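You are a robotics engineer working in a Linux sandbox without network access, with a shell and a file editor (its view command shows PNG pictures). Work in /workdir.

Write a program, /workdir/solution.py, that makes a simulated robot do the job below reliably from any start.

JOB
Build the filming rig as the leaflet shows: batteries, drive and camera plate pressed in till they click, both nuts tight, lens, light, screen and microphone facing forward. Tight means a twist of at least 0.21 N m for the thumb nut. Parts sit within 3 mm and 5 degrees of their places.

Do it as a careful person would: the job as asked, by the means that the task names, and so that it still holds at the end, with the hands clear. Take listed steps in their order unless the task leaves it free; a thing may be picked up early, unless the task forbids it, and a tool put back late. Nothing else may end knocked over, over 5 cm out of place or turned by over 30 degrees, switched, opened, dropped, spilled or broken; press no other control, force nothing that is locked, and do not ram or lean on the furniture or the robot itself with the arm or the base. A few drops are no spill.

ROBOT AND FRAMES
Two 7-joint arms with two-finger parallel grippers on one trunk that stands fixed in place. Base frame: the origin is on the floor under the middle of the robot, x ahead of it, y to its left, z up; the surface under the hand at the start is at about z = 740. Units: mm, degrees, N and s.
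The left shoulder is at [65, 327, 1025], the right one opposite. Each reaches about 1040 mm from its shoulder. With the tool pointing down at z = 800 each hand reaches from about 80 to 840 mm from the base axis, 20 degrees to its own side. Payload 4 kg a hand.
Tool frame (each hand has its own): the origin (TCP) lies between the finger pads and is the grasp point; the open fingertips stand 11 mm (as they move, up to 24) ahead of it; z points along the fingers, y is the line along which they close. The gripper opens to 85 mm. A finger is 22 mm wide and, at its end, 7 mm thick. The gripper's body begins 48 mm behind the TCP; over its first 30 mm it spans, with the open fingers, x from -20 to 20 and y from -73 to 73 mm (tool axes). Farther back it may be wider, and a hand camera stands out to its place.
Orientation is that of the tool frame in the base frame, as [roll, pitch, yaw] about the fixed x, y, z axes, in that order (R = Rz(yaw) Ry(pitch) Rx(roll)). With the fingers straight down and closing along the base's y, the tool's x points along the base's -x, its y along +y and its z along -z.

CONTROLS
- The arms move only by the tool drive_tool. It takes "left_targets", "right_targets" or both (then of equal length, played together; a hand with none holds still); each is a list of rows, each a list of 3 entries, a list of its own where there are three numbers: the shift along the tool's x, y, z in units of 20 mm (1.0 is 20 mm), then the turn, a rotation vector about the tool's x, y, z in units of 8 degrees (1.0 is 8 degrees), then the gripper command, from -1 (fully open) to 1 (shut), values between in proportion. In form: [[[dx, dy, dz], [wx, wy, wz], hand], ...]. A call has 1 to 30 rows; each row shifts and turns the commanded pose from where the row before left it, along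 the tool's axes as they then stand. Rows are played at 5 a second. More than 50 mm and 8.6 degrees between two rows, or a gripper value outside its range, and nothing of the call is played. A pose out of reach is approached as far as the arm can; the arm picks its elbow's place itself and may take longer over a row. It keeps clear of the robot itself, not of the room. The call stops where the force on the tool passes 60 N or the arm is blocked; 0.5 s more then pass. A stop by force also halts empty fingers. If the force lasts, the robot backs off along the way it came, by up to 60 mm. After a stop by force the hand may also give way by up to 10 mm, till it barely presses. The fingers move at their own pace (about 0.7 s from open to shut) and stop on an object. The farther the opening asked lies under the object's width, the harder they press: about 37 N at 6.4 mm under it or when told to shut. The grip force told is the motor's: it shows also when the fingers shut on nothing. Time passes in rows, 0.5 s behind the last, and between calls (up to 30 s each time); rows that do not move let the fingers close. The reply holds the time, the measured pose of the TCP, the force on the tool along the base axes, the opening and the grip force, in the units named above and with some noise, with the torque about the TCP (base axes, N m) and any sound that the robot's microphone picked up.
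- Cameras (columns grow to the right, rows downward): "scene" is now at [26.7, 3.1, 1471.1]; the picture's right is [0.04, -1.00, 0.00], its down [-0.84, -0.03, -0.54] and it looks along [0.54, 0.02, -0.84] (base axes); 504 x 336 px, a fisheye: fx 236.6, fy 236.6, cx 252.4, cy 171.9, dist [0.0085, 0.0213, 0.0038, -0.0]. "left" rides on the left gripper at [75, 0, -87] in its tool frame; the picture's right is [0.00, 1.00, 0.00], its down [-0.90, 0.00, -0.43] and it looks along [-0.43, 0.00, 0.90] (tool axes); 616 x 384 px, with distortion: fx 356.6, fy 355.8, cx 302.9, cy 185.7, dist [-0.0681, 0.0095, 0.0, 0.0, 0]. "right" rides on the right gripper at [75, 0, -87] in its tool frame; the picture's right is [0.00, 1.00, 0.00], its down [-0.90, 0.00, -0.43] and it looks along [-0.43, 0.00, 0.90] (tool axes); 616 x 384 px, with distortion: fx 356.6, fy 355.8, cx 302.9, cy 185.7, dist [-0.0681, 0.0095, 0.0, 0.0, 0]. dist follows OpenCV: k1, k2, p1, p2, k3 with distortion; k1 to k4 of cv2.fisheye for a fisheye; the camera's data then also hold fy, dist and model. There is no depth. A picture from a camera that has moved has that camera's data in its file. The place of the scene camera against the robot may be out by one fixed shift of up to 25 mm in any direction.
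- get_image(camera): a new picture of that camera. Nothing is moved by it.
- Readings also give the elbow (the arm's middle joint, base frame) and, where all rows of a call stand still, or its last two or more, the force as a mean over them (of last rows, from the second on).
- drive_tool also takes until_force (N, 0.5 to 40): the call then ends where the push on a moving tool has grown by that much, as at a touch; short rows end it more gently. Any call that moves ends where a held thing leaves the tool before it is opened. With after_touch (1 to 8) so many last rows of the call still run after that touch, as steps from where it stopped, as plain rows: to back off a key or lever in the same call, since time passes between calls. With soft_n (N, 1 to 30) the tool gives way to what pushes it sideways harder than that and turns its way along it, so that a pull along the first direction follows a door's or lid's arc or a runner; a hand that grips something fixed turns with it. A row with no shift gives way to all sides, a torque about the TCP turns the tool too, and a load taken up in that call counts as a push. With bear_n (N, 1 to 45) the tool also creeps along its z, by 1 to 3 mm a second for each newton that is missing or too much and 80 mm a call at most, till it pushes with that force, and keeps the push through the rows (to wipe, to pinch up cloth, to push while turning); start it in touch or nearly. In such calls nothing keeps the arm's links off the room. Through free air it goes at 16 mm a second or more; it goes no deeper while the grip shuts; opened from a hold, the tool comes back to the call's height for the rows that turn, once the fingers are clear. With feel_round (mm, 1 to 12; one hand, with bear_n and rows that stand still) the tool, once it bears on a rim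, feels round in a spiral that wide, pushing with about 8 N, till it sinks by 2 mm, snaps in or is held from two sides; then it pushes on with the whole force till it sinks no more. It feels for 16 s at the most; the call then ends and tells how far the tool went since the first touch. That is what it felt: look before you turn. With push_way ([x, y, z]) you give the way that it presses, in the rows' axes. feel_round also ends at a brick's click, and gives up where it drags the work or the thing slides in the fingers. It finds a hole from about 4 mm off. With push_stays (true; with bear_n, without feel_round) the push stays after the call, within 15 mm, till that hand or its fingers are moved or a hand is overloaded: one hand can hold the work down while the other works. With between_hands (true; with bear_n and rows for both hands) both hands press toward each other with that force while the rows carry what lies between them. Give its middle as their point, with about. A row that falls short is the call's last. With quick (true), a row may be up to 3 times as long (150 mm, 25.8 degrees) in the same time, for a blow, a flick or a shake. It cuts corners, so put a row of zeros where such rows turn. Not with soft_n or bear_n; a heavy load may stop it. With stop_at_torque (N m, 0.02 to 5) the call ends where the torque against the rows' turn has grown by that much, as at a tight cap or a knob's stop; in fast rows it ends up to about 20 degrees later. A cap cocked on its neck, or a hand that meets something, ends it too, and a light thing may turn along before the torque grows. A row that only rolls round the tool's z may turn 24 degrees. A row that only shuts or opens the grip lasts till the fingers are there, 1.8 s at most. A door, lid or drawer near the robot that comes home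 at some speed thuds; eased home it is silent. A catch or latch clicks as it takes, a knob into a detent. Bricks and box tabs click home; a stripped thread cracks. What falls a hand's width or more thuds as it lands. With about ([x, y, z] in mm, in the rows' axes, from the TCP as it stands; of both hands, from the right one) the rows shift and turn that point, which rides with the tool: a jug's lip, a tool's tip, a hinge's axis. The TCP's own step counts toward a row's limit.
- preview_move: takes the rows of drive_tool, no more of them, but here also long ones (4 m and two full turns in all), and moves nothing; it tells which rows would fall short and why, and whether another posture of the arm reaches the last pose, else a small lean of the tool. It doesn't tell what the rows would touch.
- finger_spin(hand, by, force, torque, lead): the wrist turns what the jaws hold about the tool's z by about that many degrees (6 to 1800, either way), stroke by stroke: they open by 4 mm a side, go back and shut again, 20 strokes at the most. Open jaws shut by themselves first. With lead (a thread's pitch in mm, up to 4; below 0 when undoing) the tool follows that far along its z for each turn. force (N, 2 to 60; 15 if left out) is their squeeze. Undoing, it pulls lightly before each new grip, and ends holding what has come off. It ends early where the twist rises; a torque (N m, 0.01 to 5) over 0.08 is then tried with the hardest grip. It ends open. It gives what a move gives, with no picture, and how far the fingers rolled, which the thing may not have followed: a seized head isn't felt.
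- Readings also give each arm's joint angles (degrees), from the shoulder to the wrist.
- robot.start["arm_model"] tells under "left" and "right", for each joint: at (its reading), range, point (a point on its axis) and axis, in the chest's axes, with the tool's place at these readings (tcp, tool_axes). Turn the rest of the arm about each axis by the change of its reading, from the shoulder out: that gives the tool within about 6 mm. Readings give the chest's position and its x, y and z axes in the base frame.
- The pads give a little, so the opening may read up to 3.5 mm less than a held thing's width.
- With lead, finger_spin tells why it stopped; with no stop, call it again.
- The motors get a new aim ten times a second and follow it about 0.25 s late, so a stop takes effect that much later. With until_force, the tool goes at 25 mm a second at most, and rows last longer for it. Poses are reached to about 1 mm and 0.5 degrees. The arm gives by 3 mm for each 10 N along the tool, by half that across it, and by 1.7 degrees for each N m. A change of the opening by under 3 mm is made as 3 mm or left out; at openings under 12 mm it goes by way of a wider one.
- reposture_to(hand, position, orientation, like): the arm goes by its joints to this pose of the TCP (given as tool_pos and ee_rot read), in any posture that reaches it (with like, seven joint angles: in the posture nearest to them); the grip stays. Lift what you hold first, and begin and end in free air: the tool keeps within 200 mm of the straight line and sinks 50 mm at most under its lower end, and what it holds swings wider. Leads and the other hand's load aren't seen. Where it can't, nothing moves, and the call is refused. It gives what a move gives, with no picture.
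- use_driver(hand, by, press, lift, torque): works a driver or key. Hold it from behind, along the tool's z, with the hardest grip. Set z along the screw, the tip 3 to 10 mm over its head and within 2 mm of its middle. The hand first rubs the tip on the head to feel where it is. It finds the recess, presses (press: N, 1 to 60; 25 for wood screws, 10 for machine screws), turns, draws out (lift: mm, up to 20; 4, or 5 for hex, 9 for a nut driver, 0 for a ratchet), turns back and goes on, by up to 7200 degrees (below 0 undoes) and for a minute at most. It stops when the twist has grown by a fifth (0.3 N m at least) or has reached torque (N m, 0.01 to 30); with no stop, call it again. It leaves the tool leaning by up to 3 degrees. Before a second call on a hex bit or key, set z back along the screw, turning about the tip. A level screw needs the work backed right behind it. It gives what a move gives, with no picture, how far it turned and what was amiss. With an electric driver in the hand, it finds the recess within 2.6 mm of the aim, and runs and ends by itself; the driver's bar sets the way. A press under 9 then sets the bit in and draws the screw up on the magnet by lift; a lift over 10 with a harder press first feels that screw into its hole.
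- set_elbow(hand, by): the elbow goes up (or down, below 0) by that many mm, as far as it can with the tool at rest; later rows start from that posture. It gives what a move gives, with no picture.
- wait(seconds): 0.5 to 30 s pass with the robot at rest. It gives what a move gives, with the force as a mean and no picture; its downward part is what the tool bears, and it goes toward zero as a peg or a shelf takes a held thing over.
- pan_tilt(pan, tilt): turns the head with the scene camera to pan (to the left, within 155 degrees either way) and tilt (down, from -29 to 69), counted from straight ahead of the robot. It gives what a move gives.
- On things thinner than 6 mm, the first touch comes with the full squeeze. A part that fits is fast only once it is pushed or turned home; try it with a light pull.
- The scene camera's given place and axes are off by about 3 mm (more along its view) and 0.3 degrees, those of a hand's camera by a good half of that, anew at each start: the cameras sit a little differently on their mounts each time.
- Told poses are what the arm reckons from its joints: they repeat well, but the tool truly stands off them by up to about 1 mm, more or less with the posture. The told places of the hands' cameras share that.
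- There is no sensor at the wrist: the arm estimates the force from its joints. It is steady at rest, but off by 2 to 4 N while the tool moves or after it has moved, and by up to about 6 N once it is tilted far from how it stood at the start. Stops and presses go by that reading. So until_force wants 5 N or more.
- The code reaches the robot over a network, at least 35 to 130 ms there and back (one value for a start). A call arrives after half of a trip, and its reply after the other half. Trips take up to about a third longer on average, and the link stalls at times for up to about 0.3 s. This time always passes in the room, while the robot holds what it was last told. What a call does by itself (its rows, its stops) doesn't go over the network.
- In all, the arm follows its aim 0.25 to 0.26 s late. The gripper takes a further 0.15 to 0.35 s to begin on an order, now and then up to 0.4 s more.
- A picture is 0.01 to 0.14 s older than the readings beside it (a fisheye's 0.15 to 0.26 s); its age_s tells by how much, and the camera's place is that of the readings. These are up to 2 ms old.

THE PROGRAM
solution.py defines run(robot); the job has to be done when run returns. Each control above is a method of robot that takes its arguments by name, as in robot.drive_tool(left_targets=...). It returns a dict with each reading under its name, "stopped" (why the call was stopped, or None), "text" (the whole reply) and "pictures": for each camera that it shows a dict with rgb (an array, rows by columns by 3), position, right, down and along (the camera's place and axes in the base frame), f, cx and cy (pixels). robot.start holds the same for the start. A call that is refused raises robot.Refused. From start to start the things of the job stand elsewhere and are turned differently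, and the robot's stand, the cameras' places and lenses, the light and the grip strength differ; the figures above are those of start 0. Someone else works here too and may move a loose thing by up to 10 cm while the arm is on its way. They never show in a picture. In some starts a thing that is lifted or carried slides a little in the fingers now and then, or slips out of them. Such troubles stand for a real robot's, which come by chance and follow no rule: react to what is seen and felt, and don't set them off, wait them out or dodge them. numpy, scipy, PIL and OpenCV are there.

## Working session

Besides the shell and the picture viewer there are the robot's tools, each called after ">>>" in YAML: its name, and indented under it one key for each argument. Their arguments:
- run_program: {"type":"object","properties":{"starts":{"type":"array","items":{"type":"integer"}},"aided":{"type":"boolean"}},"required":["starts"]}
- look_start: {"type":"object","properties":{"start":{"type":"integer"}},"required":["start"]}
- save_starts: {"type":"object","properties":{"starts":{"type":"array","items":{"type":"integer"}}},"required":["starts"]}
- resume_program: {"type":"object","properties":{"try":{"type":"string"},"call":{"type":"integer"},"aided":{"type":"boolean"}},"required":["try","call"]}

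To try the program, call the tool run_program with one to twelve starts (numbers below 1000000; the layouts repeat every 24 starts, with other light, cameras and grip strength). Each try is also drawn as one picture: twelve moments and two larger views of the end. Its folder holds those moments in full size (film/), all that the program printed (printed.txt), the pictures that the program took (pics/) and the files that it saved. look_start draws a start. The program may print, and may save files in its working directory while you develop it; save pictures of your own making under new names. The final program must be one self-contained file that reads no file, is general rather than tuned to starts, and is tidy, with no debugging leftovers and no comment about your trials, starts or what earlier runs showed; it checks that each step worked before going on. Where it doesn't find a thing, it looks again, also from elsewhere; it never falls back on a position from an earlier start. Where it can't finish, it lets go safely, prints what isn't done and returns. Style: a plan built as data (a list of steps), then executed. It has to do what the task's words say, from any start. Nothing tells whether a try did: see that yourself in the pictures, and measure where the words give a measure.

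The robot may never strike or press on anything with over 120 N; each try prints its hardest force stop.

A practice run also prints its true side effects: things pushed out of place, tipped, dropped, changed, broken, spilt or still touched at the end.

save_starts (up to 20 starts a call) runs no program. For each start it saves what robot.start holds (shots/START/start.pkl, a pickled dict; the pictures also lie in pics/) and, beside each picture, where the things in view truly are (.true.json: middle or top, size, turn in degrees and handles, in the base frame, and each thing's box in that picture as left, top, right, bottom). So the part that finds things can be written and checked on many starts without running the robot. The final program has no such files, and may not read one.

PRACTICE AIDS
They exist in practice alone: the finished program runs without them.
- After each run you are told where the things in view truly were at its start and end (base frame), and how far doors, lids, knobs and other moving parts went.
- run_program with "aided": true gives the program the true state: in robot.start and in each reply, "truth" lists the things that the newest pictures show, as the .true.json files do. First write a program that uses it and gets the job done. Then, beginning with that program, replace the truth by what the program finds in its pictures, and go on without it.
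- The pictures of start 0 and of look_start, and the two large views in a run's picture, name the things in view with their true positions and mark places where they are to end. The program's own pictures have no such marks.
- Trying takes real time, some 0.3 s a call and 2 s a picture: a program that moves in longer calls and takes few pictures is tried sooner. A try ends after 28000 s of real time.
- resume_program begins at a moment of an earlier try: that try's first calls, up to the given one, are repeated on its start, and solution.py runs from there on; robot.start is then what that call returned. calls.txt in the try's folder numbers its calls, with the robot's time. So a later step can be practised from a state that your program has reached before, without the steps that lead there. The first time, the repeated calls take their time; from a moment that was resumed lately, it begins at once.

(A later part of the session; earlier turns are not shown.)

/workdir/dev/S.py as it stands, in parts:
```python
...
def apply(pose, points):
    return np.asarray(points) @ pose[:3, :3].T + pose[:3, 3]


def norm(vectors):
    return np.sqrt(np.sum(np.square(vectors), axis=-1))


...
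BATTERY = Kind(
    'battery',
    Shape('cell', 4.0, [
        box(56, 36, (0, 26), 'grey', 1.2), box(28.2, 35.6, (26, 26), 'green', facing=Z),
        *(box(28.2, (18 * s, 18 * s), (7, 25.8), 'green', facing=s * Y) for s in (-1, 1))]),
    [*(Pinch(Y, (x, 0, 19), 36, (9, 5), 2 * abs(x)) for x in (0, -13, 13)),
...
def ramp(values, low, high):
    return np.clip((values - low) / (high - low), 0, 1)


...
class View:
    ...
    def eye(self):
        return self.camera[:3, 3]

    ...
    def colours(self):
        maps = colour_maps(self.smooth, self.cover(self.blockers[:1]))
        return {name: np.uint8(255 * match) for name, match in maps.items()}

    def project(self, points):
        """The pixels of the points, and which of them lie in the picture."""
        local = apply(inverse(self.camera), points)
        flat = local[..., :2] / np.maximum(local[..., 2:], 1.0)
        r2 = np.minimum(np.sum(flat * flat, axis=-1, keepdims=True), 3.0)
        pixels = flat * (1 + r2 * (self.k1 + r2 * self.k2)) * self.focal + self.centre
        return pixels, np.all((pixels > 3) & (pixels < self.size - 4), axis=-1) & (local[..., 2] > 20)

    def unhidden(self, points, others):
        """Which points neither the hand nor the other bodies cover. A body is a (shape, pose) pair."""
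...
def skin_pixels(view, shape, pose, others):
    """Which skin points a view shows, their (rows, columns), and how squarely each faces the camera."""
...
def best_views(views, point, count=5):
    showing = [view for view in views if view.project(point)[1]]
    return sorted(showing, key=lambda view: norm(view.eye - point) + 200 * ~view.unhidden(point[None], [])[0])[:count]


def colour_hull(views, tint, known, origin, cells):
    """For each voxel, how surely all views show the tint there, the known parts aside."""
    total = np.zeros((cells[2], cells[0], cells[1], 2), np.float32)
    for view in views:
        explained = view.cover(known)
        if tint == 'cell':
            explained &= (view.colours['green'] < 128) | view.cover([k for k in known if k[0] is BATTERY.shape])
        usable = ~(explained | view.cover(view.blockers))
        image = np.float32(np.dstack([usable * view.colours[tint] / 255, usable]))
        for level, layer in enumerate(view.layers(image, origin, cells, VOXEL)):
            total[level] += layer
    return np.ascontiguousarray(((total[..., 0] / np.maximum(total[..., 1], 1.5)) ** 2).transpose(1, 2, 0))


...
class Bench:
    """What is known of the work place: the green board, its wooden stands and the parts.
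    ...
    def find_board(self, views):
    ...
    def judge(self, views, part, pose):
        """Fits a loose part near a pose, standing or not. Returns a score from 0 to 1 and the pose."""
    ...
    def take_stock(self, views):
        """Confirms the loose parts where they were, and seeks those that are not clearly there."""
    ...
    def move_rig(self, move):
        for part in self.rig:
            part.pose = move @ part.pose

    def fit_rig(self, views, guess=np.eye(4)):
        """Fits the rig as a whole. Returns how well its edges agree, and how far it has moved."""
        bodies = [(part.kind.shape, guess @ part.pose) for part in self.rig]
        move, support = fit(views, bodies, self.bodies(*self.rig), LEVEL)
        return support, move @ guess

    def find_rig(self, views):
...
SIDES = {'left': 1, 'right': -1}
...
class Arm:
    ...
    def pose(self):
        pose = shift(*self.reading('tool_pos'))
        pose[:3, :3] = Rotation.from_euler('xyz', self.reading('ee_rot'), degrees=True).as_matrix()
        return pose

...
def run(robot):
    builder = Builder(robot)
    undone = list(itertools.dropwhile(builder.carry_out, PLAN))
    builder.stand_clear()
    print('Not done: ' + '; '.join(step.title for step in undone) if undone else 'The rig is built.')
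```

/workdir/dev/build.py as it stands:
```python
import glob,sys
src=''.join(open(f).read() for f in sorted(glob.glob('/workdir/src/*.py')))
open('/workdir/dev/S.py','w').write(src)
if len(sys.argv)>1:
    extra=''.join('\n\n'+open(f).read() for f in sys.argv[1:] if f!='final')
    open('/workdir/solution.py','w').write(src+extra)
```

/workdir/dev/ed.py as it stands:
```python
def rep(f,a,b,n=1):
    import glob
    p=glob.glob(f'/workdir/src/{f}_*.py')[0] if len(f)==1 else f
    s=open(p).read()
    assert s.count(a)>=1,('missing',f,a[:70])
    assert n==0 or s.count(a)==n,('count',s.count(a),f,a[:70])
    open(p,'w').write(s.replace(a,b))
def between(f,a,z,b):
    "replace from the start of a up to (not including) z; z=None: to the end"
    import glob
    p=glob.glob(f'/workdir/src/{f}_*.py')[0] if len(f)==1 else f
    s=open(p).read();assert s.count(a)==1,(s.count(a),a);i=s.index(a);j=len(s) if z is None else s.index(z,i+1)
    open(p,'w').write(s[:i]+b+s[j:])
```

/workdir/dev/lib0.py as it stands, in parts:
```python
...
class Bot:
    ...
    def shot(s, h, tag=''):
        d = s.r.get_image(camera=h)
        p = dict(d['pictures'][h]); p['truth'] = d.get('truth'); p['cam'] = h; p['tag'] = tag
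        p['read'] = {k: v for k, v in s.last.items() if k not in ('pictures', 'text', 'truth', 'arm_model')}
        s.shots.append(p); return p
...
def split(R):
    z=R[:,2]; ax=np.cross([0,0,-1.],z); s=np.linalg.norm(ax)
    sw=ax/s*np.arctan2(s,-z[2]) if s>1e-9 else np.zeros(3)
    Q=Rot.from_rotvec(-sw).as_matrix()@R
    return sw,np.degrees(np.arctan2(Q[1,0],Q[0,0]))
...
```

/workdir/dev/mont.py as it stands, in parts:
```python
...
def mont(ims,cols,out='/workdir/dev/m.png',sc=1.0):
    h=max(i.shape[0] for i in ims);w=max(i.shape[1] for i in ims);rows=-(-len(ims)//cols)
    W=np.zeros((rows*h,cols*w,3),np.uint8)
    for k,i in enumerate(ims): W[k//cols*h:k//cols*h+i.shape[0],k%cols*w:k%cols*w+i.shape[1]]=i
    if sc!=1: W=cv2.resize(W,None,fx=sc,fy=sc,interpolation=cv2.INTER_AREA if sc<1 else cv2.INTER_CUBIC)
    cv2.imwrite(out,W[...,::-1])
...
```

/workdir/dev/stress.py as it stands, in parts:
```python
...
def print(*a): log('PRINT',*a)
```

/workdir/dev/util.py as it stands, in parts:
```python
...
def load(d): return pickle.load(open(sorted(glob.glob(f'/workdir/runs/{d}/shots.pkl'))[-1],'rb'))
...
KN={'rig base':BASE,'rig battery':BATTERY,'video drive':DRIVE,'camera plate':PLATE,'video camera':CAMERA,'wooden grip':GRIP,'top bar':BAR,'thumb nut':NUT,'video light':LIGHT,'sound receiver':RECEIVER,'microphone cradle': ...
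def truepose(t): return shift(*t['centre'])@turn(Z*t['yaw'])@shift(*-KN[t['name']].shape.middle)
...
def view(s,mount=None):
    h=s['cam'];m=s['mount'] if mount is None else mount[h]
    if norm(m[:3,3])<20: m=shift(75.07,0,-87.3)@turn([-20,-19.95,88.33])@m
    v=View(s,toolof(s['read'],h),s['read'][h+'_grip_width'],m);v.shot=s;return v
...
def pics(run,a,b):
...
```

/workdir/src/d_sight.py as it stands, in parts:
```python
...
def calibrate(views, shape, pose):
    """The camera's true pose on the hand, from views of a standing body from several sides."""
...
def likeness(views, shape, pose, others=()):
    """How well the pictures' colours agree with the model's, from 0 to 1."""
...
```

```bash
cd /workdir/dev; sed -n 1,150p ../src/d_sight.py; grep -n "BATTERY" -A4 ../src/c_parts.py | head -30
```

```text
# ------------------------------------------------------------------------------- sight

def ramp(values, low, high):
    return np.clip((values - low) / (high - low), 0, 1)


def colour_maps(rgb, fingers):
    """How well each pixel matches each colour. The reference is the green board, told by the grey fingers' cast."""
    logs = np.log(rgb.astype(np.float32) + 8)
    red, blue, light = logs[..., 0] - logs[..., 1], logs[..., 2] - logs[..., 1], logs.mean(axis=2)
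    cast = np.median(red[fingers])
    board = (red + 1.4 * blue < -0.17) & (np.abs(red - cast + 0.17) < 0.09) & (light > 4.4)
    reference = 0.8 * cast - 0.155, -0.55 * cast - 0.085, 5.1
    if board.mean() > 0.02:
        reference = [np.median(channel[board]) for channel in (red, blue, light)]
    red, blue, light = red - reference[0] - 0.19, blue - reference[1] - 0.12, light - reference[2]
    glare = ramp(rgb[..., 1], 205, 240) * ramp(rgb[..., 0], 242, 230)
    muted = ramp(red - blue, 0.24, 0.14) * ramp(blue - red, 0.42, 0.3) * ramp(red, -0.42, -0.32)
    plain = muted * np.maximum(ramp(red + blue - 0.09 * glare, -0.25, -0.17), ramp(light, -0.85, -1.15))
    green = ramp(red + blue, -0.45, -0.6) * ramp(red, -0.22, -0.32)
    warm = ramp(red - blue, 0.12, 0.24) * ramp(red, 0.55, 0.42) * ramp(blue, -0.6, -0.48)
    brown = warm * ramp(red - 0.1 * light, 0.17, 0.24)
    yellow = ramp(-blue - 1.7 * red, 0.1, 0.2) * ramp(blue, -0.2, -0.3) * ramp(red, -0.14, -0.07) * ramp(light, -0.2, 0)
    orange = np.maximum(ramp(red - blue, 0.62, 0.85) * ramp(blue, -0.35, -0.5), yellow)
    return {'plain': plain, 'grey': plain, 'dark': plain * ramp(light, 0.15, -0.15),
            'white': muted * ramp(red, -0.16, -0.11) * ramp(light, -0.8, -0.4),
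            'green': green, 'cell': np.maximum(plain, green),
            'red': ramp(red + 2 * blue, 0.05, 0.25) * ramp(red, 0.15, 0.3), 'brown': brown,
            'gloss': np.maximum(brown, ramp(red + blue, -0.08, -0.02) * ramp(red - blue, 0.04, 0.12)),
            'orange': orange, 'wood': warm * ramp(light, -0.8, -0.5),
            'blue': ramp(blue - red, 0.35, 0.55) * ramp(blue, 0.08, 0.2),
            'board': ramp(np.hypot(red + 0.19, blue + 0.12), 0.1, 0.06) * ramp(light, -1.1, -0.8)}


class View:
    """A hand camera's picture, with the camera's and the hand's pose."""

    def __init__(self, picture, tool, opening, mount):
        self.camera = tool @ mount
        self.focal = np.array([picture['f'], picture.get('fy', picture['f'])])
        self.centre = np.array([picture['cx'], picture['cy']])
        self.k1, self.k2 = picture.get('dist', (0, 0))[:2]
        self.rgb = np.asarray(picture['rgb'], np.uint8)
        self.size = np.array(self.rgb.shape[1::-1])
        self.smooth = cv2.GaussianBlur(self.rgb.astype(np.float32), (0, 0), 0.7)
        self.tool, self.blockers = tool, [(hand_shape(round(opening), True), tool)]

    @property
    def eye(self):
        return self.camera[:3, 3]

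    @cached_property
    def colours(self):
        maps = colour_maps(self.smooth, self.cover(self.blockers[:1]))
        return {name: np.uint8(255 * match) for name, match in maps.items()}

    def project(self, points):
        """The pixels of the points, and which of them lie in the picture."""
        local = apply(inverse(self.camera), points)
        flat = local[..., :2] / np.maximum(local[..., 2:], 1.0)
        r2 = np.minimum(np.sum(flat * flat, axis=-1, keepdims=True), 3.0)
        pixels = flat * (1 + r2 * (self.k1 + r2 * self.k2)) * self.focal + self.centre
        return pixels, np.all((pixels > 3) & (pixels < self.size - 4), axis=-1) & (local[..., 2] > 20)

    def unhidden(self, points, others):
        """Which points neither the hand nor the other bodies cover. A body is a (shape, pose) pair."""
        clear = np.ones(len(points), bool)
        rays = unit(points - self.eye)
        for shape, pose in [*self.blockers, *others]:
            to_middle = apply(pose, shape.middle) - self.eye
            near = clear & (to_middle @ to_middle - (rays @ to_middle) ** 2 < shape.radius ** 2)
            if near.any():
                back = inverse(pose)
                clear[near] = ~shape.hides(apply(back, points[near]), apply(back, self.eye))
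        return clear

    def cover(self, bodies):
        """The mask of the pixels on which these bodies are seen."""
        mask = np.zeros(self.rgb.shape[:2], np.uint8)
        for shape, pose in bodies:
            for corners in shape.hulls:
                pixels, inside = self.project(apply(pose, corners))
                if inside.any() or self.project(apply(pose, corners.mean(axis=0)))[1]:
                    cv2.fillConvexPoly(mask, cv2.convexHull(np.int32(np.clip(pixels.round(), -3000, 3000))), 1)
        return cv2.dilate(mask, np.ones((5, 5))) > 0

    def layers(self, image, origin, cells, step):
        """Yields the image as it falls on each level of a grid, indexed by x and y."""
        lens = np.array([[self.focal[0], 0, self.centre[0]], [0, self.focal[1], self.centre[1]], [0, 0, 1]])
        straight = cv2.undistort(cv2.blur(image, (3, 3)), lens, np.array([self.k1, self.k2, 0, 0]))
        back, flags = inverse(self.camera), cv2.INTER_LINEAR | cv2.WARP_INVERSE_MAP
        for level in range(cells[2]):
            corner = apply(back, origin + Z * level * step)
            plane = lens @ np.column_stack([back[:3, 1] * step, back[:3, 0] * step, corner])
            yield cv2.warpPerspective(straight, plane, (cells[1], cells[0]), flags=flags)

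    def edges_near(self, pixels, normals, reach, tint):
        """Along each normal: where the colour changes fastest, how fast, and how much the tint fades there."""
        steps = np.arange(-np.ceil(reach) - 2, np.ceil(reach) + 2.1, 0.5)
        lines = np.float32(pixels[:, None] + steps[:, None] * normals[:, None])
        aside = np.float32(normals[:, None, ::-1] * [1.2, -1.2])
        profile = sum(cv2.remap(self.smooth, lines + k * aside, None, cv2.INTER_CUBIC, borderMode=cv2.BORDER_REPLICATE)
                      for k in (-1, 0, 1)) / 3
        tinted = cv2.remap(self.colours[tint], lines, None, cv2.INTER_LINEAR, borderMode=cv2.BORDER_REPLICATE) / 255
        slope = norm(profile[:, 4:-2] - profile[:, 2:-4])
        before, here, after = slope[:, :-2], slope[:, 1:-1], slope[:, 2:]
        peak = (here > before) & (here >= after) & (here > 2.5)
        fine = 0.25 * (after - before) / np.maximum(2 * here - before - after, 1e-6)
        return steps[4:-4] + peak * fine, peak * here, np.maximum(tinted[:, :-8] - tinted[:, 8:], 0)


class Tracing:
    """A model's outline in one view, with the picture's edges that lie near it."""

    def __init__(self, view, shape, pose, others, reach):
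        points, along, outward, rim, index = shape.outline(apply(inverse(pose), view.eye))
        world = apply(pose, points)
        pixels, keep = view.project(world)
        keep[keep] = view.unhidden(world[keep], others)
        slopes = (view.project(world[:, None] + 0.1 * np.eye(3))[0] - pixels[:, None]) * 10
        tangents, outward = (np.einsum('nji,nj->ni', slopes, v @ pose[:3, :3].T) for v in (along, outward))
        scale = view.focal[0] / norm(world - view.eye)
        length = np.minimum(norm(tangents) / scale, 1)
        normals = unit(tangents[:, ::-1] * [1, -1])
        normals[np.sum(normals * outward, axis=1) < 0] *= -1
        keep &= length > 0.15
        self.view, self.world, self.rim, self.index = view, world[keep], rim[keep], index[keep]
        self.scale, self.weight = scale[keep], length[keep] * np.where(self.rim, 1.0, 0.5)
        self.slope = np.einsum('ni,nji->nj', normals[keep], slopes[keep])
        if keep.any():
            reach = max(3, reach * self.scale.max())
            self.offsets, strengths, fade = view.edges_near(pixels[keep], normals[keep], reach, shape.tint)
            outermost = (fade + 0.1) / (fade.max(axis=1, keepdims=True) + 0.1)
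            self.strengths = strengths * np.where(self.rim[:, None], outermost, 1 - 0.5 * fade) ** 2

    def match(self, move, tolerance):
        """For each outline point after a small move: pixels to the likeliest edge, and trust in it."""
        gaps = self.offsets - np.sum((apply(move, self.world) - self.world) * self.slope, axis=1)[:, None]
        sigma = np.maximum(tolerance * self.scale, 0.7)[:, None]
        nearness = np.exp(-0.5 * (gaps / sigma) ** 2)
        best = np.arange(len(gaps)), np.argmax(np.sqrt(self.strengths) * nearness, axis=1)
        return gaps[best], nearness[best] * self.strengths[best] / (self.strengths[best] + 8.0)


def trace(views, bodies, others, reach):
    tracings = (Tracing(view, *body, [*others, *bodies[:k], *bodies[k + 1:]], reach)
                for view in views for k, body in enumerate(bodies))
    return [t for t in tracings if len(t.world) > 3]
189:BATTERY = Kind(
190-    'battery',
191-    Shape('cell', 4.0, [
192-        box(56, 36, (0, 26), 'grey', 1.2), box(28.2, 35.6, (26, 26), 'green', facing=Z),
193-        *(box(28.2, (18 * s, 18 * s), (7, 25.8), 'green', facing=s * Y) for s in (-1, 1))]),
--
280:KIT = (BASE, DRIVE, FILTER, GRIP, GRIP, PLATE, CRADLE, NUT, NUT, CAMERA, BAR, BATTERY, BATTERY,
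281-       MICROPHONE, LIGHT, RECEIVER)
```

```bash
cd /workdir/dev; cat mont.py; cat > t1.py <<'E'
from util import *
V=pics('032_start280',0,55)
V=[v for v in V if v.shot['n'] in (23,20,46,43)]
rows=[np.hstack([v.rgb,np.dstack([np.uint8(v.colours['cell'])]*3)]) for v in V]
im=np.vstack(rows);cv2.imwrite('/tmp/a.png',cv2.resize(im,None,fx=.8,fy=.8,interpolation=cv2.INTER_AREA)[...,::-1])
E
python3 t1.py
```

```text
import sys,pickle,numpy as np,cv2
def mont(ims,cols,out='/workdir/dev/m.png',sc=1.0):
    h=max(i.shape[0] for i in ims);w=max(i.shape[1] for i in ims);rows=-(-len(ims)//cols)
    W=np.zeros((rows*h,cols*w,3),np.uint8)
    for k,i in enumerate(ims): W[k//cols*h:k//cols*h+i.shape[0],k%cols*w:k%cols*w+i.shape[1]]=i
    if sc!=1: W=cv2.resize(W,None,fx=sc,fy=sc,interpolation=cv2.INTER_AREA if sc<1 else cv2.INTER_CUBIC)
    cv2.imwrite(out,W[...,::-1])
if __name__=='__main__':
    S=pickle.load(open(sys.argv[1]+'/shots.pkl','rb'))
    idx=eval(sys.argv[2]);mont([S[i]['rgb'] for i in idx],int(sys.argv[3]),sc=float(sys.argv[4]) if len(sys.argv)>4 else 1)
```

View /tmp/a.png

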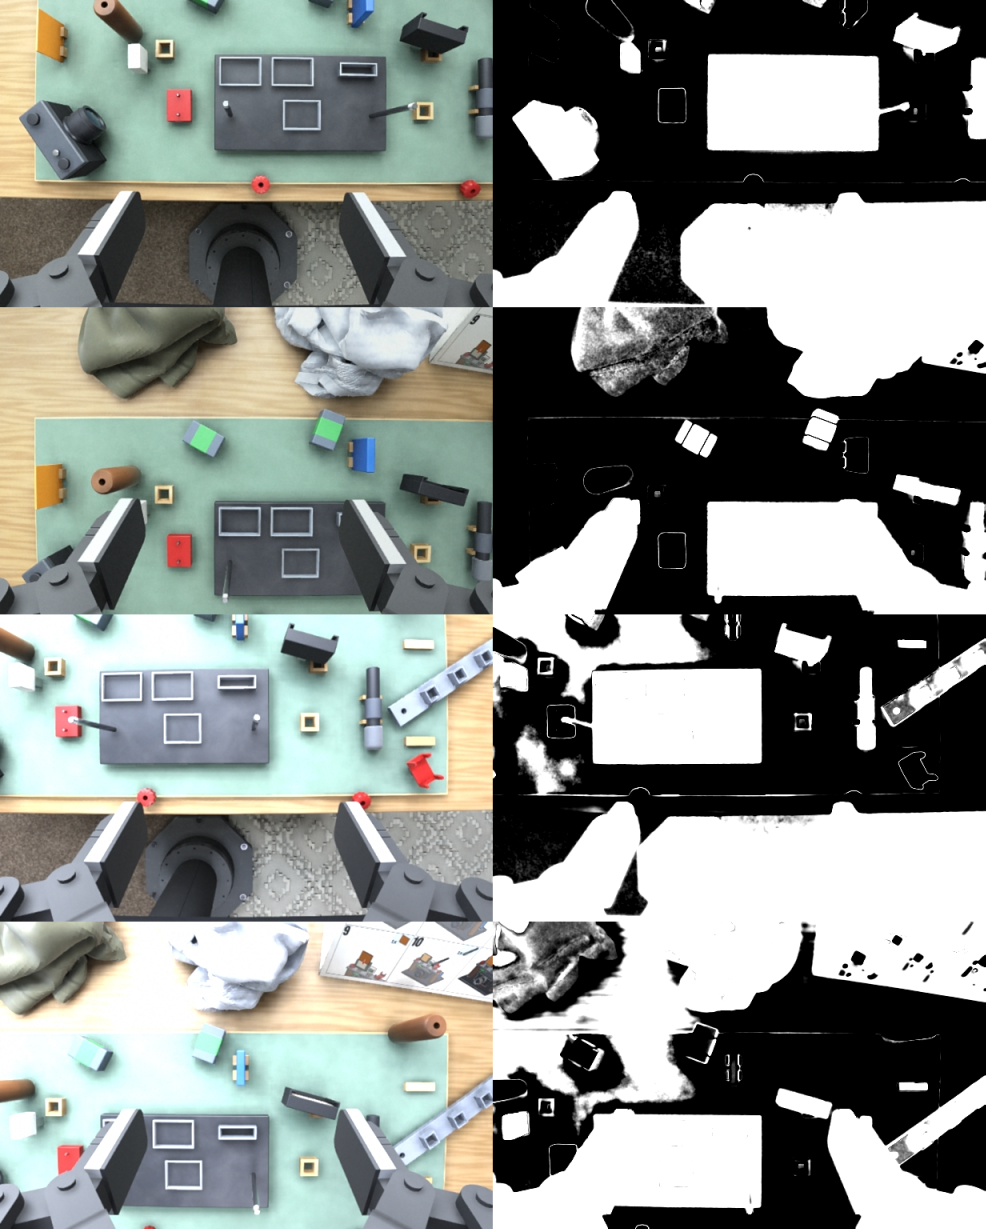

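```bash
cd /workdir/dev; sed -n 150,260p ../src/d_sight.py; cat > t2.py <<'E'
from util import *
import os
R=[]
for d in sorted(glob.glob('/workdir/runs/0[23]*_start*')):
    for h in ('left','right'):
        F=sorted(glob.glob(d+f'/pics/0[0-5]?_{h}.png'))[2:8]
        if len(F)<3: continue
        c=[np.mean(cv2.imread(f)[...,1]>=250) for f in F]
        R.append((round(float(np.mean(c)),3),round(float(np.max(c)),2),d.split('/')[-1],h))
R.sort(reverse=True);print(len(R));print(*R[:25],sep='\n');print(np.percentile([r[0] for r in R],[50,75,90]))
E
python3 t2.py; df -h /workdir | tail -1
```

```text
    return [t for t in tracings if len(t.world) > 3]


def as_seen(view, shape, pose, others):
    """A copy of a shape with its edges just where a view shows them, less those that it should show and doesn't."""
    seen, kept = copy.copy(shape), np.ones(len(shape.edges[0]), bool)
    points = shape.edges[0].copy()
    for tracing in trace([view], [(shape, pose)], others, 3):
        gaps, trust = tracing.match(np.eye(4), 1.2)
        points[tracing.index] += (gaps / norm(tracing.slope) ** 2)[:, None] * tracing.slope @ pose[:3, :3]
        kept[tracing.index] = trust > 0.3
    seen.edges = [column[kept] for column in (points, *shape.edges[1:])]
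    return seen


def nudge(step, pivot):
    return shift(*(pivot + step[:3])) @ turn(step[3:]) @ shift(*-pivot)


def leverage(slope, arms):
    """Pixels per mm of shift and per degree of turn."""
    return np.hstack([slope, np.radians(np.cross(arms, slope))])


# How far a fit may stray from its first guess, along and about three axes.
FREE = (30, 30, 30, 30, 30, 30)
UPRIGHT = (30, 30, 30, 0.001, 0.001, 30)
STANDING = (30, 30, 0.3, 0.001, 0.001, 30)
LEVEL = (30, 30, 0.001, 0.001, 0.001, 30)
HELD_FIRM = (0.7, 0.4, 0.7, 0.4, 0.7, 0.4)
HELD_SLIDING = (30, 0.4, 30, 0.4, 30, 0.4)
SETTLED = (1.5, 1.5, 1.0, 1.0, 1.0, 2.0)

# How far an edge may be off, round by round.
COARSE_TO_FINE, FINE, SHARP = (4, 2, 1, 0.5), (2, 1, 0.5), (2.5, 1.2, 0.6, 0.3)


def fit(views, bodies, others=(), freedom=FREE, tolerances=COARSE_TO_FINE, axes=None):
    """Moves bodies as one till their edges lie on the pictures' edges.

    Returns that move and the share of their outline that the pictures bear out.
    """
    if axes is None:
        axes = shift(*apply(bodies[0][1], bodies[0][0].middle))
    pivot, to_world = axes[:3, 3], np.kron(np.eye(2), axes[:3, :3])
    stiffness = to_world @ np.diag(1 / np.square(np.array(freedom, float))) @ to_world.T
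    whole, strayed, support = np.eye(4), np.zeros(6), 0.0
    for tolerance in tolerances:
        tracings = trace(views, [(shape, whole @ pose) for shape, pose in bodies], others, 2.5 * tolerance)
        if not tracings:
            return whole, 0.0
        weight = np.concatenate([t.weight for t in tracings])
        rows = np.vstack([leverage(t.slope, t.world - pivot) for t in tracings])
        move = np.eye(4)
        for _ in range(4):
            gaps, trust = np.hstack([t.match(move, tolerance) for t in tracings])
            weighted = rows.T * (weight * trust / (1 + tolerance) ** 2)
            step = np.linalg.solve(weighted @ rows + stiffness + 0.02 * np.eye(6),
                                   weighted @ gaps - stiffness @ strayed)
            move, strayed = nudge(step, pivot) @ move, strayed + step
        whole, support = move @ whole, weight @ trust / weight.sum()
    return whole, support


def calibrate(views, shape, pose):
    """The camera's true pose on the hand, from views of a standing body from several sides."""
    mount, strayed = inverse(views[0].tool) @ views[0].camera, np.zeros(12)
    stiffness = np.diag(1 / np.square([30, 30, 0.01, 0.01, 0.01, 30, 1.0, 1.0, 1.0, 0.2, 0.2, 0.2]))
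    for tolerance in (4, 3, 2, 1.5, 1, 0.7, 0.5, 0.3, 0.3):
        pivot, matrix, pull = apply(pose, shape.middle), stiffness.copy(), -stiffness @ strayed
        for t in trace(views, [(shape, pose)], (), 2.5 * tolerance):
            axes = t.view.camera[:3, :3]
            rows = np.hstack([leverage(t.slope, t.world - pivot),
                              -leverage(t.slope @ axes, (t.world - t.view.eye) @ axes)])
            gaps, trust = t.match(np.eye(4), tolerance)
            matrix += rows.T * (trust * t.weight) @ rows
            pull += rows.T @ (trust * t.weight * gaps)
        step = np.linalg.solve(matrix, pull)
        pose, mount = nudge(step[:6], pivot) @ pose, mount @ shift(*step[6:9]) @ turn(step[9:])
        strayed += step
        for view in views:
            view.camera = view.tool @ mount
    return mount


def skin_pixels(view, shape, pose, others):
    """Which skin points a view shows, their (rows, columns), and how squarely each faces the camera."""
    world = apply(pose, shape.skin + 0.4 * shape.skin_normals)
    pixels, seen = view.project(world)
    squareness = np.sum(unit(view.eye - world) @ pose[:3, :3] * shape.skin_normals, axis=1)
    seen &= squareness > 0.2
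    seen[seen] = view.unhidden(world[seen], [(shape, pose), *others])
    return seen, pixels[seen, ::-1].round().astype(int).T, squareness[seen]


def likeness(views, shape, pose, others=()):
    """How well the pictures' colours agree with the model's, from 0 to 1."""
    matches = {}
    for view in views:
        seen, pixels, _ = skin_pixels(view, shape, pose, others)
        for colour in set(shape.skin_colours[seen]) - {'metal', 'panel'}:
            rows, columns = pixels[:, shape.skin_colours[seen] == colour]
            matches.setdefault(colour, []).extend(view.colours[colour][rows, columns] / 255)
    if not matches:
        return 0.0
    return np.average([np.mean(m) for m in matches.values()], weights=[min(len(m), 12) for m in matches.values()])


def panel_vote(view, kind, pose, others):
    """Positive if a view shows a part's screen or lamp where this pose has it, negative if it shows none there."""
    shape = kind.shape
198
(0.325, 0.41, '023_start139', 'left')
(0.219, 0.33, '032_start280', 'right')
(0.172, 0.4, '031_start273', 'left')
(0.12, 0.23, '031_start271', 'left')
(0.11, 0.37, '025_start160', 'left')
(0.1, 0.22, '027_start217', 'left')
(0.1, 0.19, '031_start269', 'left')
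(0.097, 0.17, '027_start220', 'left')
(0.066, 0.13, '031_start266', 'left')
(0.06, 0.13, '031_start274', 'left')
(0.053, 0.11, '028_start231', 'left')
(0.045, 0.1, '029_start249', 'right')
(0.043, 0.17, '027_start218', 'left')
(0.043, 0.13, '028_start231', 'right')
(0.038, 0.12, '029_start245', 'left')
(0.036, 0.09, '028_start239', 'left')
(0.033, 0.1, '024_start149', 'left')
(0.032, 0.09, '024_start152', 'right')
(0.031, 0.07, '032_start277', 'left')
(0.031, 0.06, '024_start153', 'right')
(0.03, 0.11, '026_start170', 'left')
(0.026, 0.04, '028_start238', 'left')
(0.025, 0.09, '024_start147', 'right')
(0.025, 0.06, '031_start271', 'right')
(0.024, 0.06, '031_start265', 'left')
[0.01 0.02 0.03]
/dev/vda        252G   12G   70G  14% /
```

```bash
cd /workdir/dev; sed -n 260,300p ../src/d_sight.py; cat > t3.py <<'E'
from util import *
import re
def survey(run,a,b):
    V=pics(run,a,b);return V
V=pics('032_start280',5,80)
b=Bench();t=time.time();b.find_board(V[:14]);b.find_rig(V[:14])
for h in SIDES: calibrate([v for v in V if v.shot['cam']==h],*b.base.body)
b.move_rig(b.fit_rig(best_views(V,b.base.pose[:3,3],6))[1]);b.take_stock(V)
for p in b.parts: print(p.kind.name,None if p.pose is None else (apply(p.pose,p.kind.shape.middle).round(),round(b.judge(V,p,p.pose)[0],2)))
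print(time.time()-t)
p=[p for p in b.parts if p.kind is BATTERY][0]
for c,y in (((723,-130,761),-20),((708,61,761),62)):
    P=truepose(dict(centre=c,yaw=y,name='rig battery'))
    for name,W in (('all',V),('left',[v for v in V if v.shot['cam']=='left']),('right',[v for v in V if v.shot['cam']=='right'])):
        s,Q=b.judge(W,p,P);bv=best_views(W,P[:3,3]);print(c,name,round(s,2),apply(Q,BATTERY.shape.middle).round(),round(likeness(bv,BATTERY.shape,Q),2),[v.shot['n'] for v in bv])
E
python3 t3.py
```

```text
    shape = kind.shape
    seen, (rows, columns), squareness = skin_pixels(view, shape, pose, others)
    light = np.log(view.smooth[rows, columns, 0] + 8)
    body, panel = (shape.skin_colours[seen] == colour for colour in (shape.solids[0].colour, 'panel'))
    body &= (shape.skin_normals[seen] + Y) @ pose[2, :3] < 0.5
    if min(panel.sum(), body.sum()) < 4:
        return 0.0
    contrast = np.percentile((light[panel] - np.median(light[body])) / kind.panel, 65)
    return np.sum(squareness[panel] ** 2) * np.clip(contrast - 0.5, -0.5, 0.5)


def scored(views, shape, pose, others, **options):
    """Fits one body. Returns how well its edges and colours agree with the pictures, and its pose."""
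    move, support = fit(views, [(shape, pose)], others, **options)
    return support * likeness(views, shape, move @ pose, others), move @ pose


def highest(results):
    return max(results, key=lambda result: result[0], default=(0.0, None))
base (array([535., -89., 815.]), np.float64(0.59))
drive (array([ 684., -178.,  780.]), np.float64(0.4))
filter (array([634., 301., 779.]), np.float64(0.63))
wooden grip (array([ 742., -435.,  798.]), np.float64(0.51))
wooden grip (array([649., 181., 798.]), np.float64(0.47))
camera plate (array([530., 102., 758.]), np.float64(0.65))
cradle (array([ 447., -464.,  771.]), np.float64(0.6))
thumb nut (array([ 397., -375.,  753.]), np.float64(0.53))
thumb nut (array([405., -28., 755.]), np.float64(0.46))
camera (array([484., 259., 784.]), np.float64(0.58))
top bar (array([ 602., -534.,  759.]), np.float64(0.56))
battery None
battery None
microphone (array([ 545., -388.,  767.]), np.float64(0.5))
light (array([ 634., -279.,  787.]), np.float64(0.51))
receiver (array([595., 158., 776.]), np.float64(0.64))
102.15539574623108
(723, -130, 761) all 0.3 [ 723. -129.  761.] 0.63 [57, 80, 46, 23, 50]
(723, -130, 761) left 0.62 [ 723. -130.  761.] 0.91 [80, 23, 27, 72, 7]
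(723, -130, 761) right 0.25 [ 722. -128.  761.] 0.45 [57, 46, 50, 65, 9]
(708, 61, 761) all 0.43 [708.  62. 761.] 0.76 [76, 72, 65, 23, 27]
(708, 61, 761) left 0.52 [708.  61. 761.] 0.82 [76, 72, 23, 27, 30]
(708, 61, 761) right 0.18 [707.  63. 761.] 0.32 [65, 46, 57, 9]
```

```bash
cd /workdir/dev; ls ../shots | tr '\n' ' '; ls ../shots/16 ../shots/16/pics; cat > t4.py <<'E'
from util import *
V=pics('032_start280',5,300)
P=truepose(dict(centre=(723,-130,761),yaw=-20,name='rig battery'))
ims=[];row2=[]
for v in V:
    if v.shot['n'] not in (23,80,46,50,57,279,283,288): continue
    seen,(r,c),_=skin_pixels(v,BATTERY.shape,P,[])
    col=BATTERY.shape.skin_colours[seen];top=BATTERY.shape.skin_normals[seen][:,2]>.5
    px=v.project(np.array([690.,-70,748]))[0].round().astype(int)
    print(v.shot,[(k,t,np.median(v.rgb[r,c][(col==k)&(top==t)],axis=0)) for k in ('grey','green') for t in (True,False) if ((col==k)&(top==t)).any()],'board',v.rgb[min(px[1],383),min(px[0],615)])
    ims.append(cv2.resize(v.rgb,None,fx=.5,fy=.5,interpolation=cv2.INTER_AREA));row2.append(np.dstack([cv2.resize(v.colours['cell'],None,fx=.5,fy=.5,interpolation=cv2.INTER_AREA)]*3))
mont(ims[:4]+row2[:4]+ims[4:]+row2[4:],4,'/tmp/a.png')
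E
python3 t4.py
```

```text
0 1 10 11 12 13 14 15 16 17 18 19 2 20 21 22 23 3 4 5 6 7 8 9 ../shots/16:
pics
start.pkl

../shots/16/pics:
000_left.json
000_left.png
000_left.true.json
000_right.json
000_right.png
000_right.true.json
000_scene.json
000_scene.png
000_scene.true.json
{'cam': 'left', 'n': 23} [('grey', True, array([138. , 156.5, 175. ])), ('grey', False, array([ 97., 118., 122.])), ('green', True, array([114.5, 218.5, 143. ])), ('green', False, array([ 92.5, 152. , 106. ]))] board [160 199 183]
{'cam': 'right', 'n': 46} [('grey', True, array([221.5, 249. , 255. ])), ('green', True, array([190., 254., 241.]))] board [247 255 255]
{'cam': 'right', 'n': 50} [('grey', True, array([212. , 241.5, 253.5])), ('grey', False, array([54., 70., 82.])), ('green', True, array([184., 255., 236.])), ('green', False, array([42., 89., 64.]))] board [241 255 255]
{'cam': 'right', 'n': 57} [('grey', True, array([253.5, 255. , 255. ])), ('grey', False, array([70., 86., 94.])), ('green', True, array([254.5, 255. , 255. ])), ('green', False, array([50., 98., 69.]))] board [254 255 255]
{'cam': 'left', 'n': 80} [('grey', True, array([155. , 175.5, 195. ])), ('grey', False, array([46.5, 59. , 63. ])), ('green', True, array([138. , 236. , 164.5]))] board [175 213 199]
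{'cam': 'right', 'n': 279} [('grey', True, array([247., 255., 255.])), ('grey', False, array([ 93. , 114.5, 112. ])), ('green', True, array([225., 255., 255.])), ('green', False, array([66., 98., 86.]))] board [247 255 255]
{'cam': 'right', 'n': 283} [('grey', True, array([205.5, 232. , 255. ])), ('grey', False, array([67., 85., 86.])), ('green', True, array([178.5, 255. , 226. ])), ('green', False, array([46., 85., 62.]))] board [242 255 254]
{'cam': 'right', 'n': 288} [('grey', True, array([141.5, 157. , 187.5])), ('grey', False, array([57., 73., 73.])), ('green', True, array([152. , 251. , 193.5])), ('green', False, array([40., 81., 55.]))] board [27 33 36]
```

View /tmp/a.png

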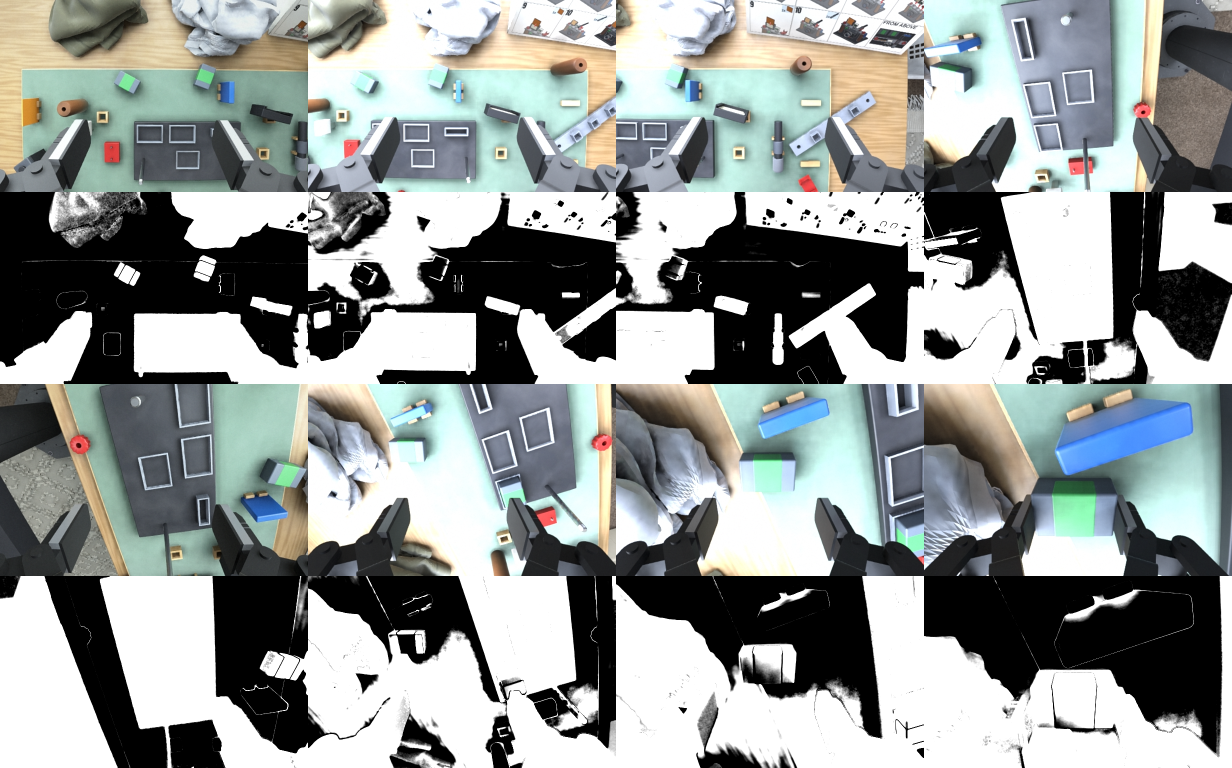

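```bash
cd /workdir/dev; cp S.py S4.py; cp -r ../src ../src_v4; cat > e1.py <<'E'
from ed import *
rep('d','''    def project(self, points):''','''    @cached_property
    def dazzle(self):
        """How far the picture is washed out round each pixel, from 0 to 1."""
        return ramp(cv2.blur(np.float32(self.rgb[..., 1] > 248), (41, 41)), 0.15, 0.5)

    def project(self, points):''')
rep('e','''    showing = [view for view in views if view.project(point)[1]]
    return sorted(showing, key=lambda view: norm(view.eye - point) + 200 * ~view.unhidden(point[None], [])[0])[:count]
''','''    """The views that show a point best: from near by, past the fingers and not washed out."""
    def drawback(view):
        column, row = np.int32(view.project(point)[0])
        return norm(view.eye - point) + 200 * ~view.unhidden(point[None], [])[0] + 300 * view.dazzle[row, column]

    return sorted((view for view in views if view.project(point)[1]), key=drawback)[:count]
''')
rep('e','''cells[1], 2), np.float32)''','''cells[1], 3), np.float32)''')
rep('e','''        image = np.float32(np.dstack([usable * view.colours[tint] / 255, usable]))
''','''        weight = usable * (1 - 0.95 * view.dazzle)
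        image = np.float32(np.dstack([weight * view.colours[tint] / 255, weight, usable]))
''')
rep('e','''    return np.ascontiguousarray(((total[..., 0] / np.maximum(total[..., 1], 1.5)) ** 2).transpose(1, 2, 0))
''','''    share = total[..., 0] / (total[..., 1] + 1e-4) * np.minimum(total[..., 2] / 1.5, 1)
    return np.ascontiguousarray((share ** 2).transpose(1, 2, 0))
''')
E
python3 e1.py; python3 build.py; cmp ../solution.py ../final_v4.txt && echo "solution still v4"
cat > dz.py <<'E'
"first survey of a clean run, judged against the layout's truth.  dz.py MODULE run[:gainL:gainR] ..."
import sys,importlib,json,os
os.environ['OMP_NUM_THREADS']=os.environ['OPENBLAS_NUM_THREADS']='1'
sys.modules['S']=importlib.import_module(sys.argv[1])
from util import *
cv2.setNumThreads(1)
def truth(n):
    T={}
    for f in glob.glob(f'/workdir/shots/{n%24}/pics/*.true.json'):
        d=json.load(open(f));d=d if isinstance(d,list) else d.get('things',d)
        for t in d:
            if t['name'] in KN: T[t['name'],tuple(np.round(t['centre']))]=t
    return list(T.values())
for a in sys.argv[2:]:
    run,*g=a.split(':');V=pics(run,5,110);k=[i for i,v in enumerate(V) if v.eye[2]<1100];V=V[:k[5]+1]
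    if g:
        for v in V:
            v.rgb=np.uint8(np.clip(v.rgb*float(g[v.shot['cam']=='right']),0,255));v.smooth=cv2.GaussianBlur(v.rgb.astype(np.float32),(0,0),.7)
    b=Bench();b.find_board(V[:14]);b.find_rig(V[:14])
    for h in SIDES: calibrate([v for v in V if v.shot['cam']==h],*b.base.body)
    b.move_rig(b.fit_rig(best_views(V,b.base.pose[:3,3],6))[1]);b.take_stock(V)
    T=truth(int(run.split('start')[1]));bad=[];sc=[]
    for t in T:
        P=[p for p in b.parts if p.kind is KN[t['name']] and p.pose is not None]
        e=[norm(apply(p.pose,p.kind.shape.middle)-t['centre']) for p in P]
        if min(e,default=999)>6: bad.append((t['name'],round(min(e,default=999))))
        else: p=P[np.argmin(e)];sc.append(b.judge(V,p,p.pose)[0])
    print(sys.argv[1],a,len(T),'half',b.half.round(),'min/mean',np.round([min(sc),np.mean(sc)],2),bad,[p.kind.name for p in b.parts if p.pose is None],flush=True)
E
head -c 400 ../shots/16/pics/000_scene.true.json; echo
R="032_start280 023_start139 031_start273 031_start271 025_start160"
timeout 570 python3 dz.py S4 $R > /tmp/o4 2>&1 & timeout 570 python3 dz.py S $R > /tmp/o5 2>&1; wait; cat /tmp/o4 /tmp/o5
```

```text
solution still v4
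{"time_s": 0.0, "things": [{"name": "rig base", "centre": [535.0, -90.0, 814.0], "size": [270.0, 150.0, 133.0], "yaw": -90.0, "tilt": 0, "foot_top_z": [748.0, 881.0], "box": [230, 172, 306, 209]}, {"name": "wooden grip", "centre": [649.0, 180.0, 798.0], "size": [33.0, 33.0, 100.0], "yaw": 140.0, "tilt": 0, "foot_top_z": [748.0, 848.0], "box": [190, 151, 202, 173]}, {"name": "video camera", "centre
S4 032_start280 15 half [168. 436.] min/mean [0.4  0.55] [('rig battery', 999), ('rig battery', 999)] ['battery', 'battery']
S4 023_start139 16 half [169. 437.] min/mean [0.39 0.52] [] []
S4 031_start273 16 half [168. 438.] min/mean [0.32 0.52] [] []
S4 031_start271 16 half [168. 438.] min/mean [0.32 0.51] [] []
S 032_start280 15 half [168. 436.] min/mean [0.4  0.55] [] []
S 023_start139 16 half [169. 437.] min/mean [0.39 0.54] [] []
S 031_start273 16 half [168. 438.] min/mean [0.32 0.53] [] []
S 031_start271 16 half [168. 438.] min/mean [0.35 0.52] [] []
S 025_start160 15 half [168. 442.] min/mean [0.43 0.54] [] []
```

```bash
cd /workdir/dev; (python3 dz.py S 032_start280:1.35:1 031_start264:1:1.45 031_start266:1.25:1.45 031_start270:1.45:1 > /tmp/o4 2>&1 &  python3 dz.py S 032_start276:1.45:1.45 032_start281:1:1.45 032_start285:1.45:1 032_start283:1.4:1.4 > /tmp/o5 2>&1; wait); cat /tmp/o4 /tmp/o5
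```

```text
S 032_start280:1.35:1 15 half [168. 436.] min/mean [0.29 0.51] [('rig battery', 190)] ['battery']
S 031_start264:1:1.45 16 half [170. 439.] min/mean [0.46 0.55] [] []
S 031_start266:1.25:1.45 16 half [168. 440.] min/mean [0.3  0.47] [] []
S 031_start270:1.45:1 16 half [168. 436.] min/mean [0.3  0.45] [] []
S 032_start276:1.45:1.45 16 half [169. 439.] min/mean [0.31 0.54] [] []
S 032_start281:1:1.45 16 half [168. 438.] min/mean [0.38 0.54] [] []
S 032_start285:1.45:1 16 half [169. 439.] min/mean [0.41 0.56] [] []
S 032_start283:1.4:1.4 16 half [169. 441.] min/mean [0.3  0.51] [] []
```

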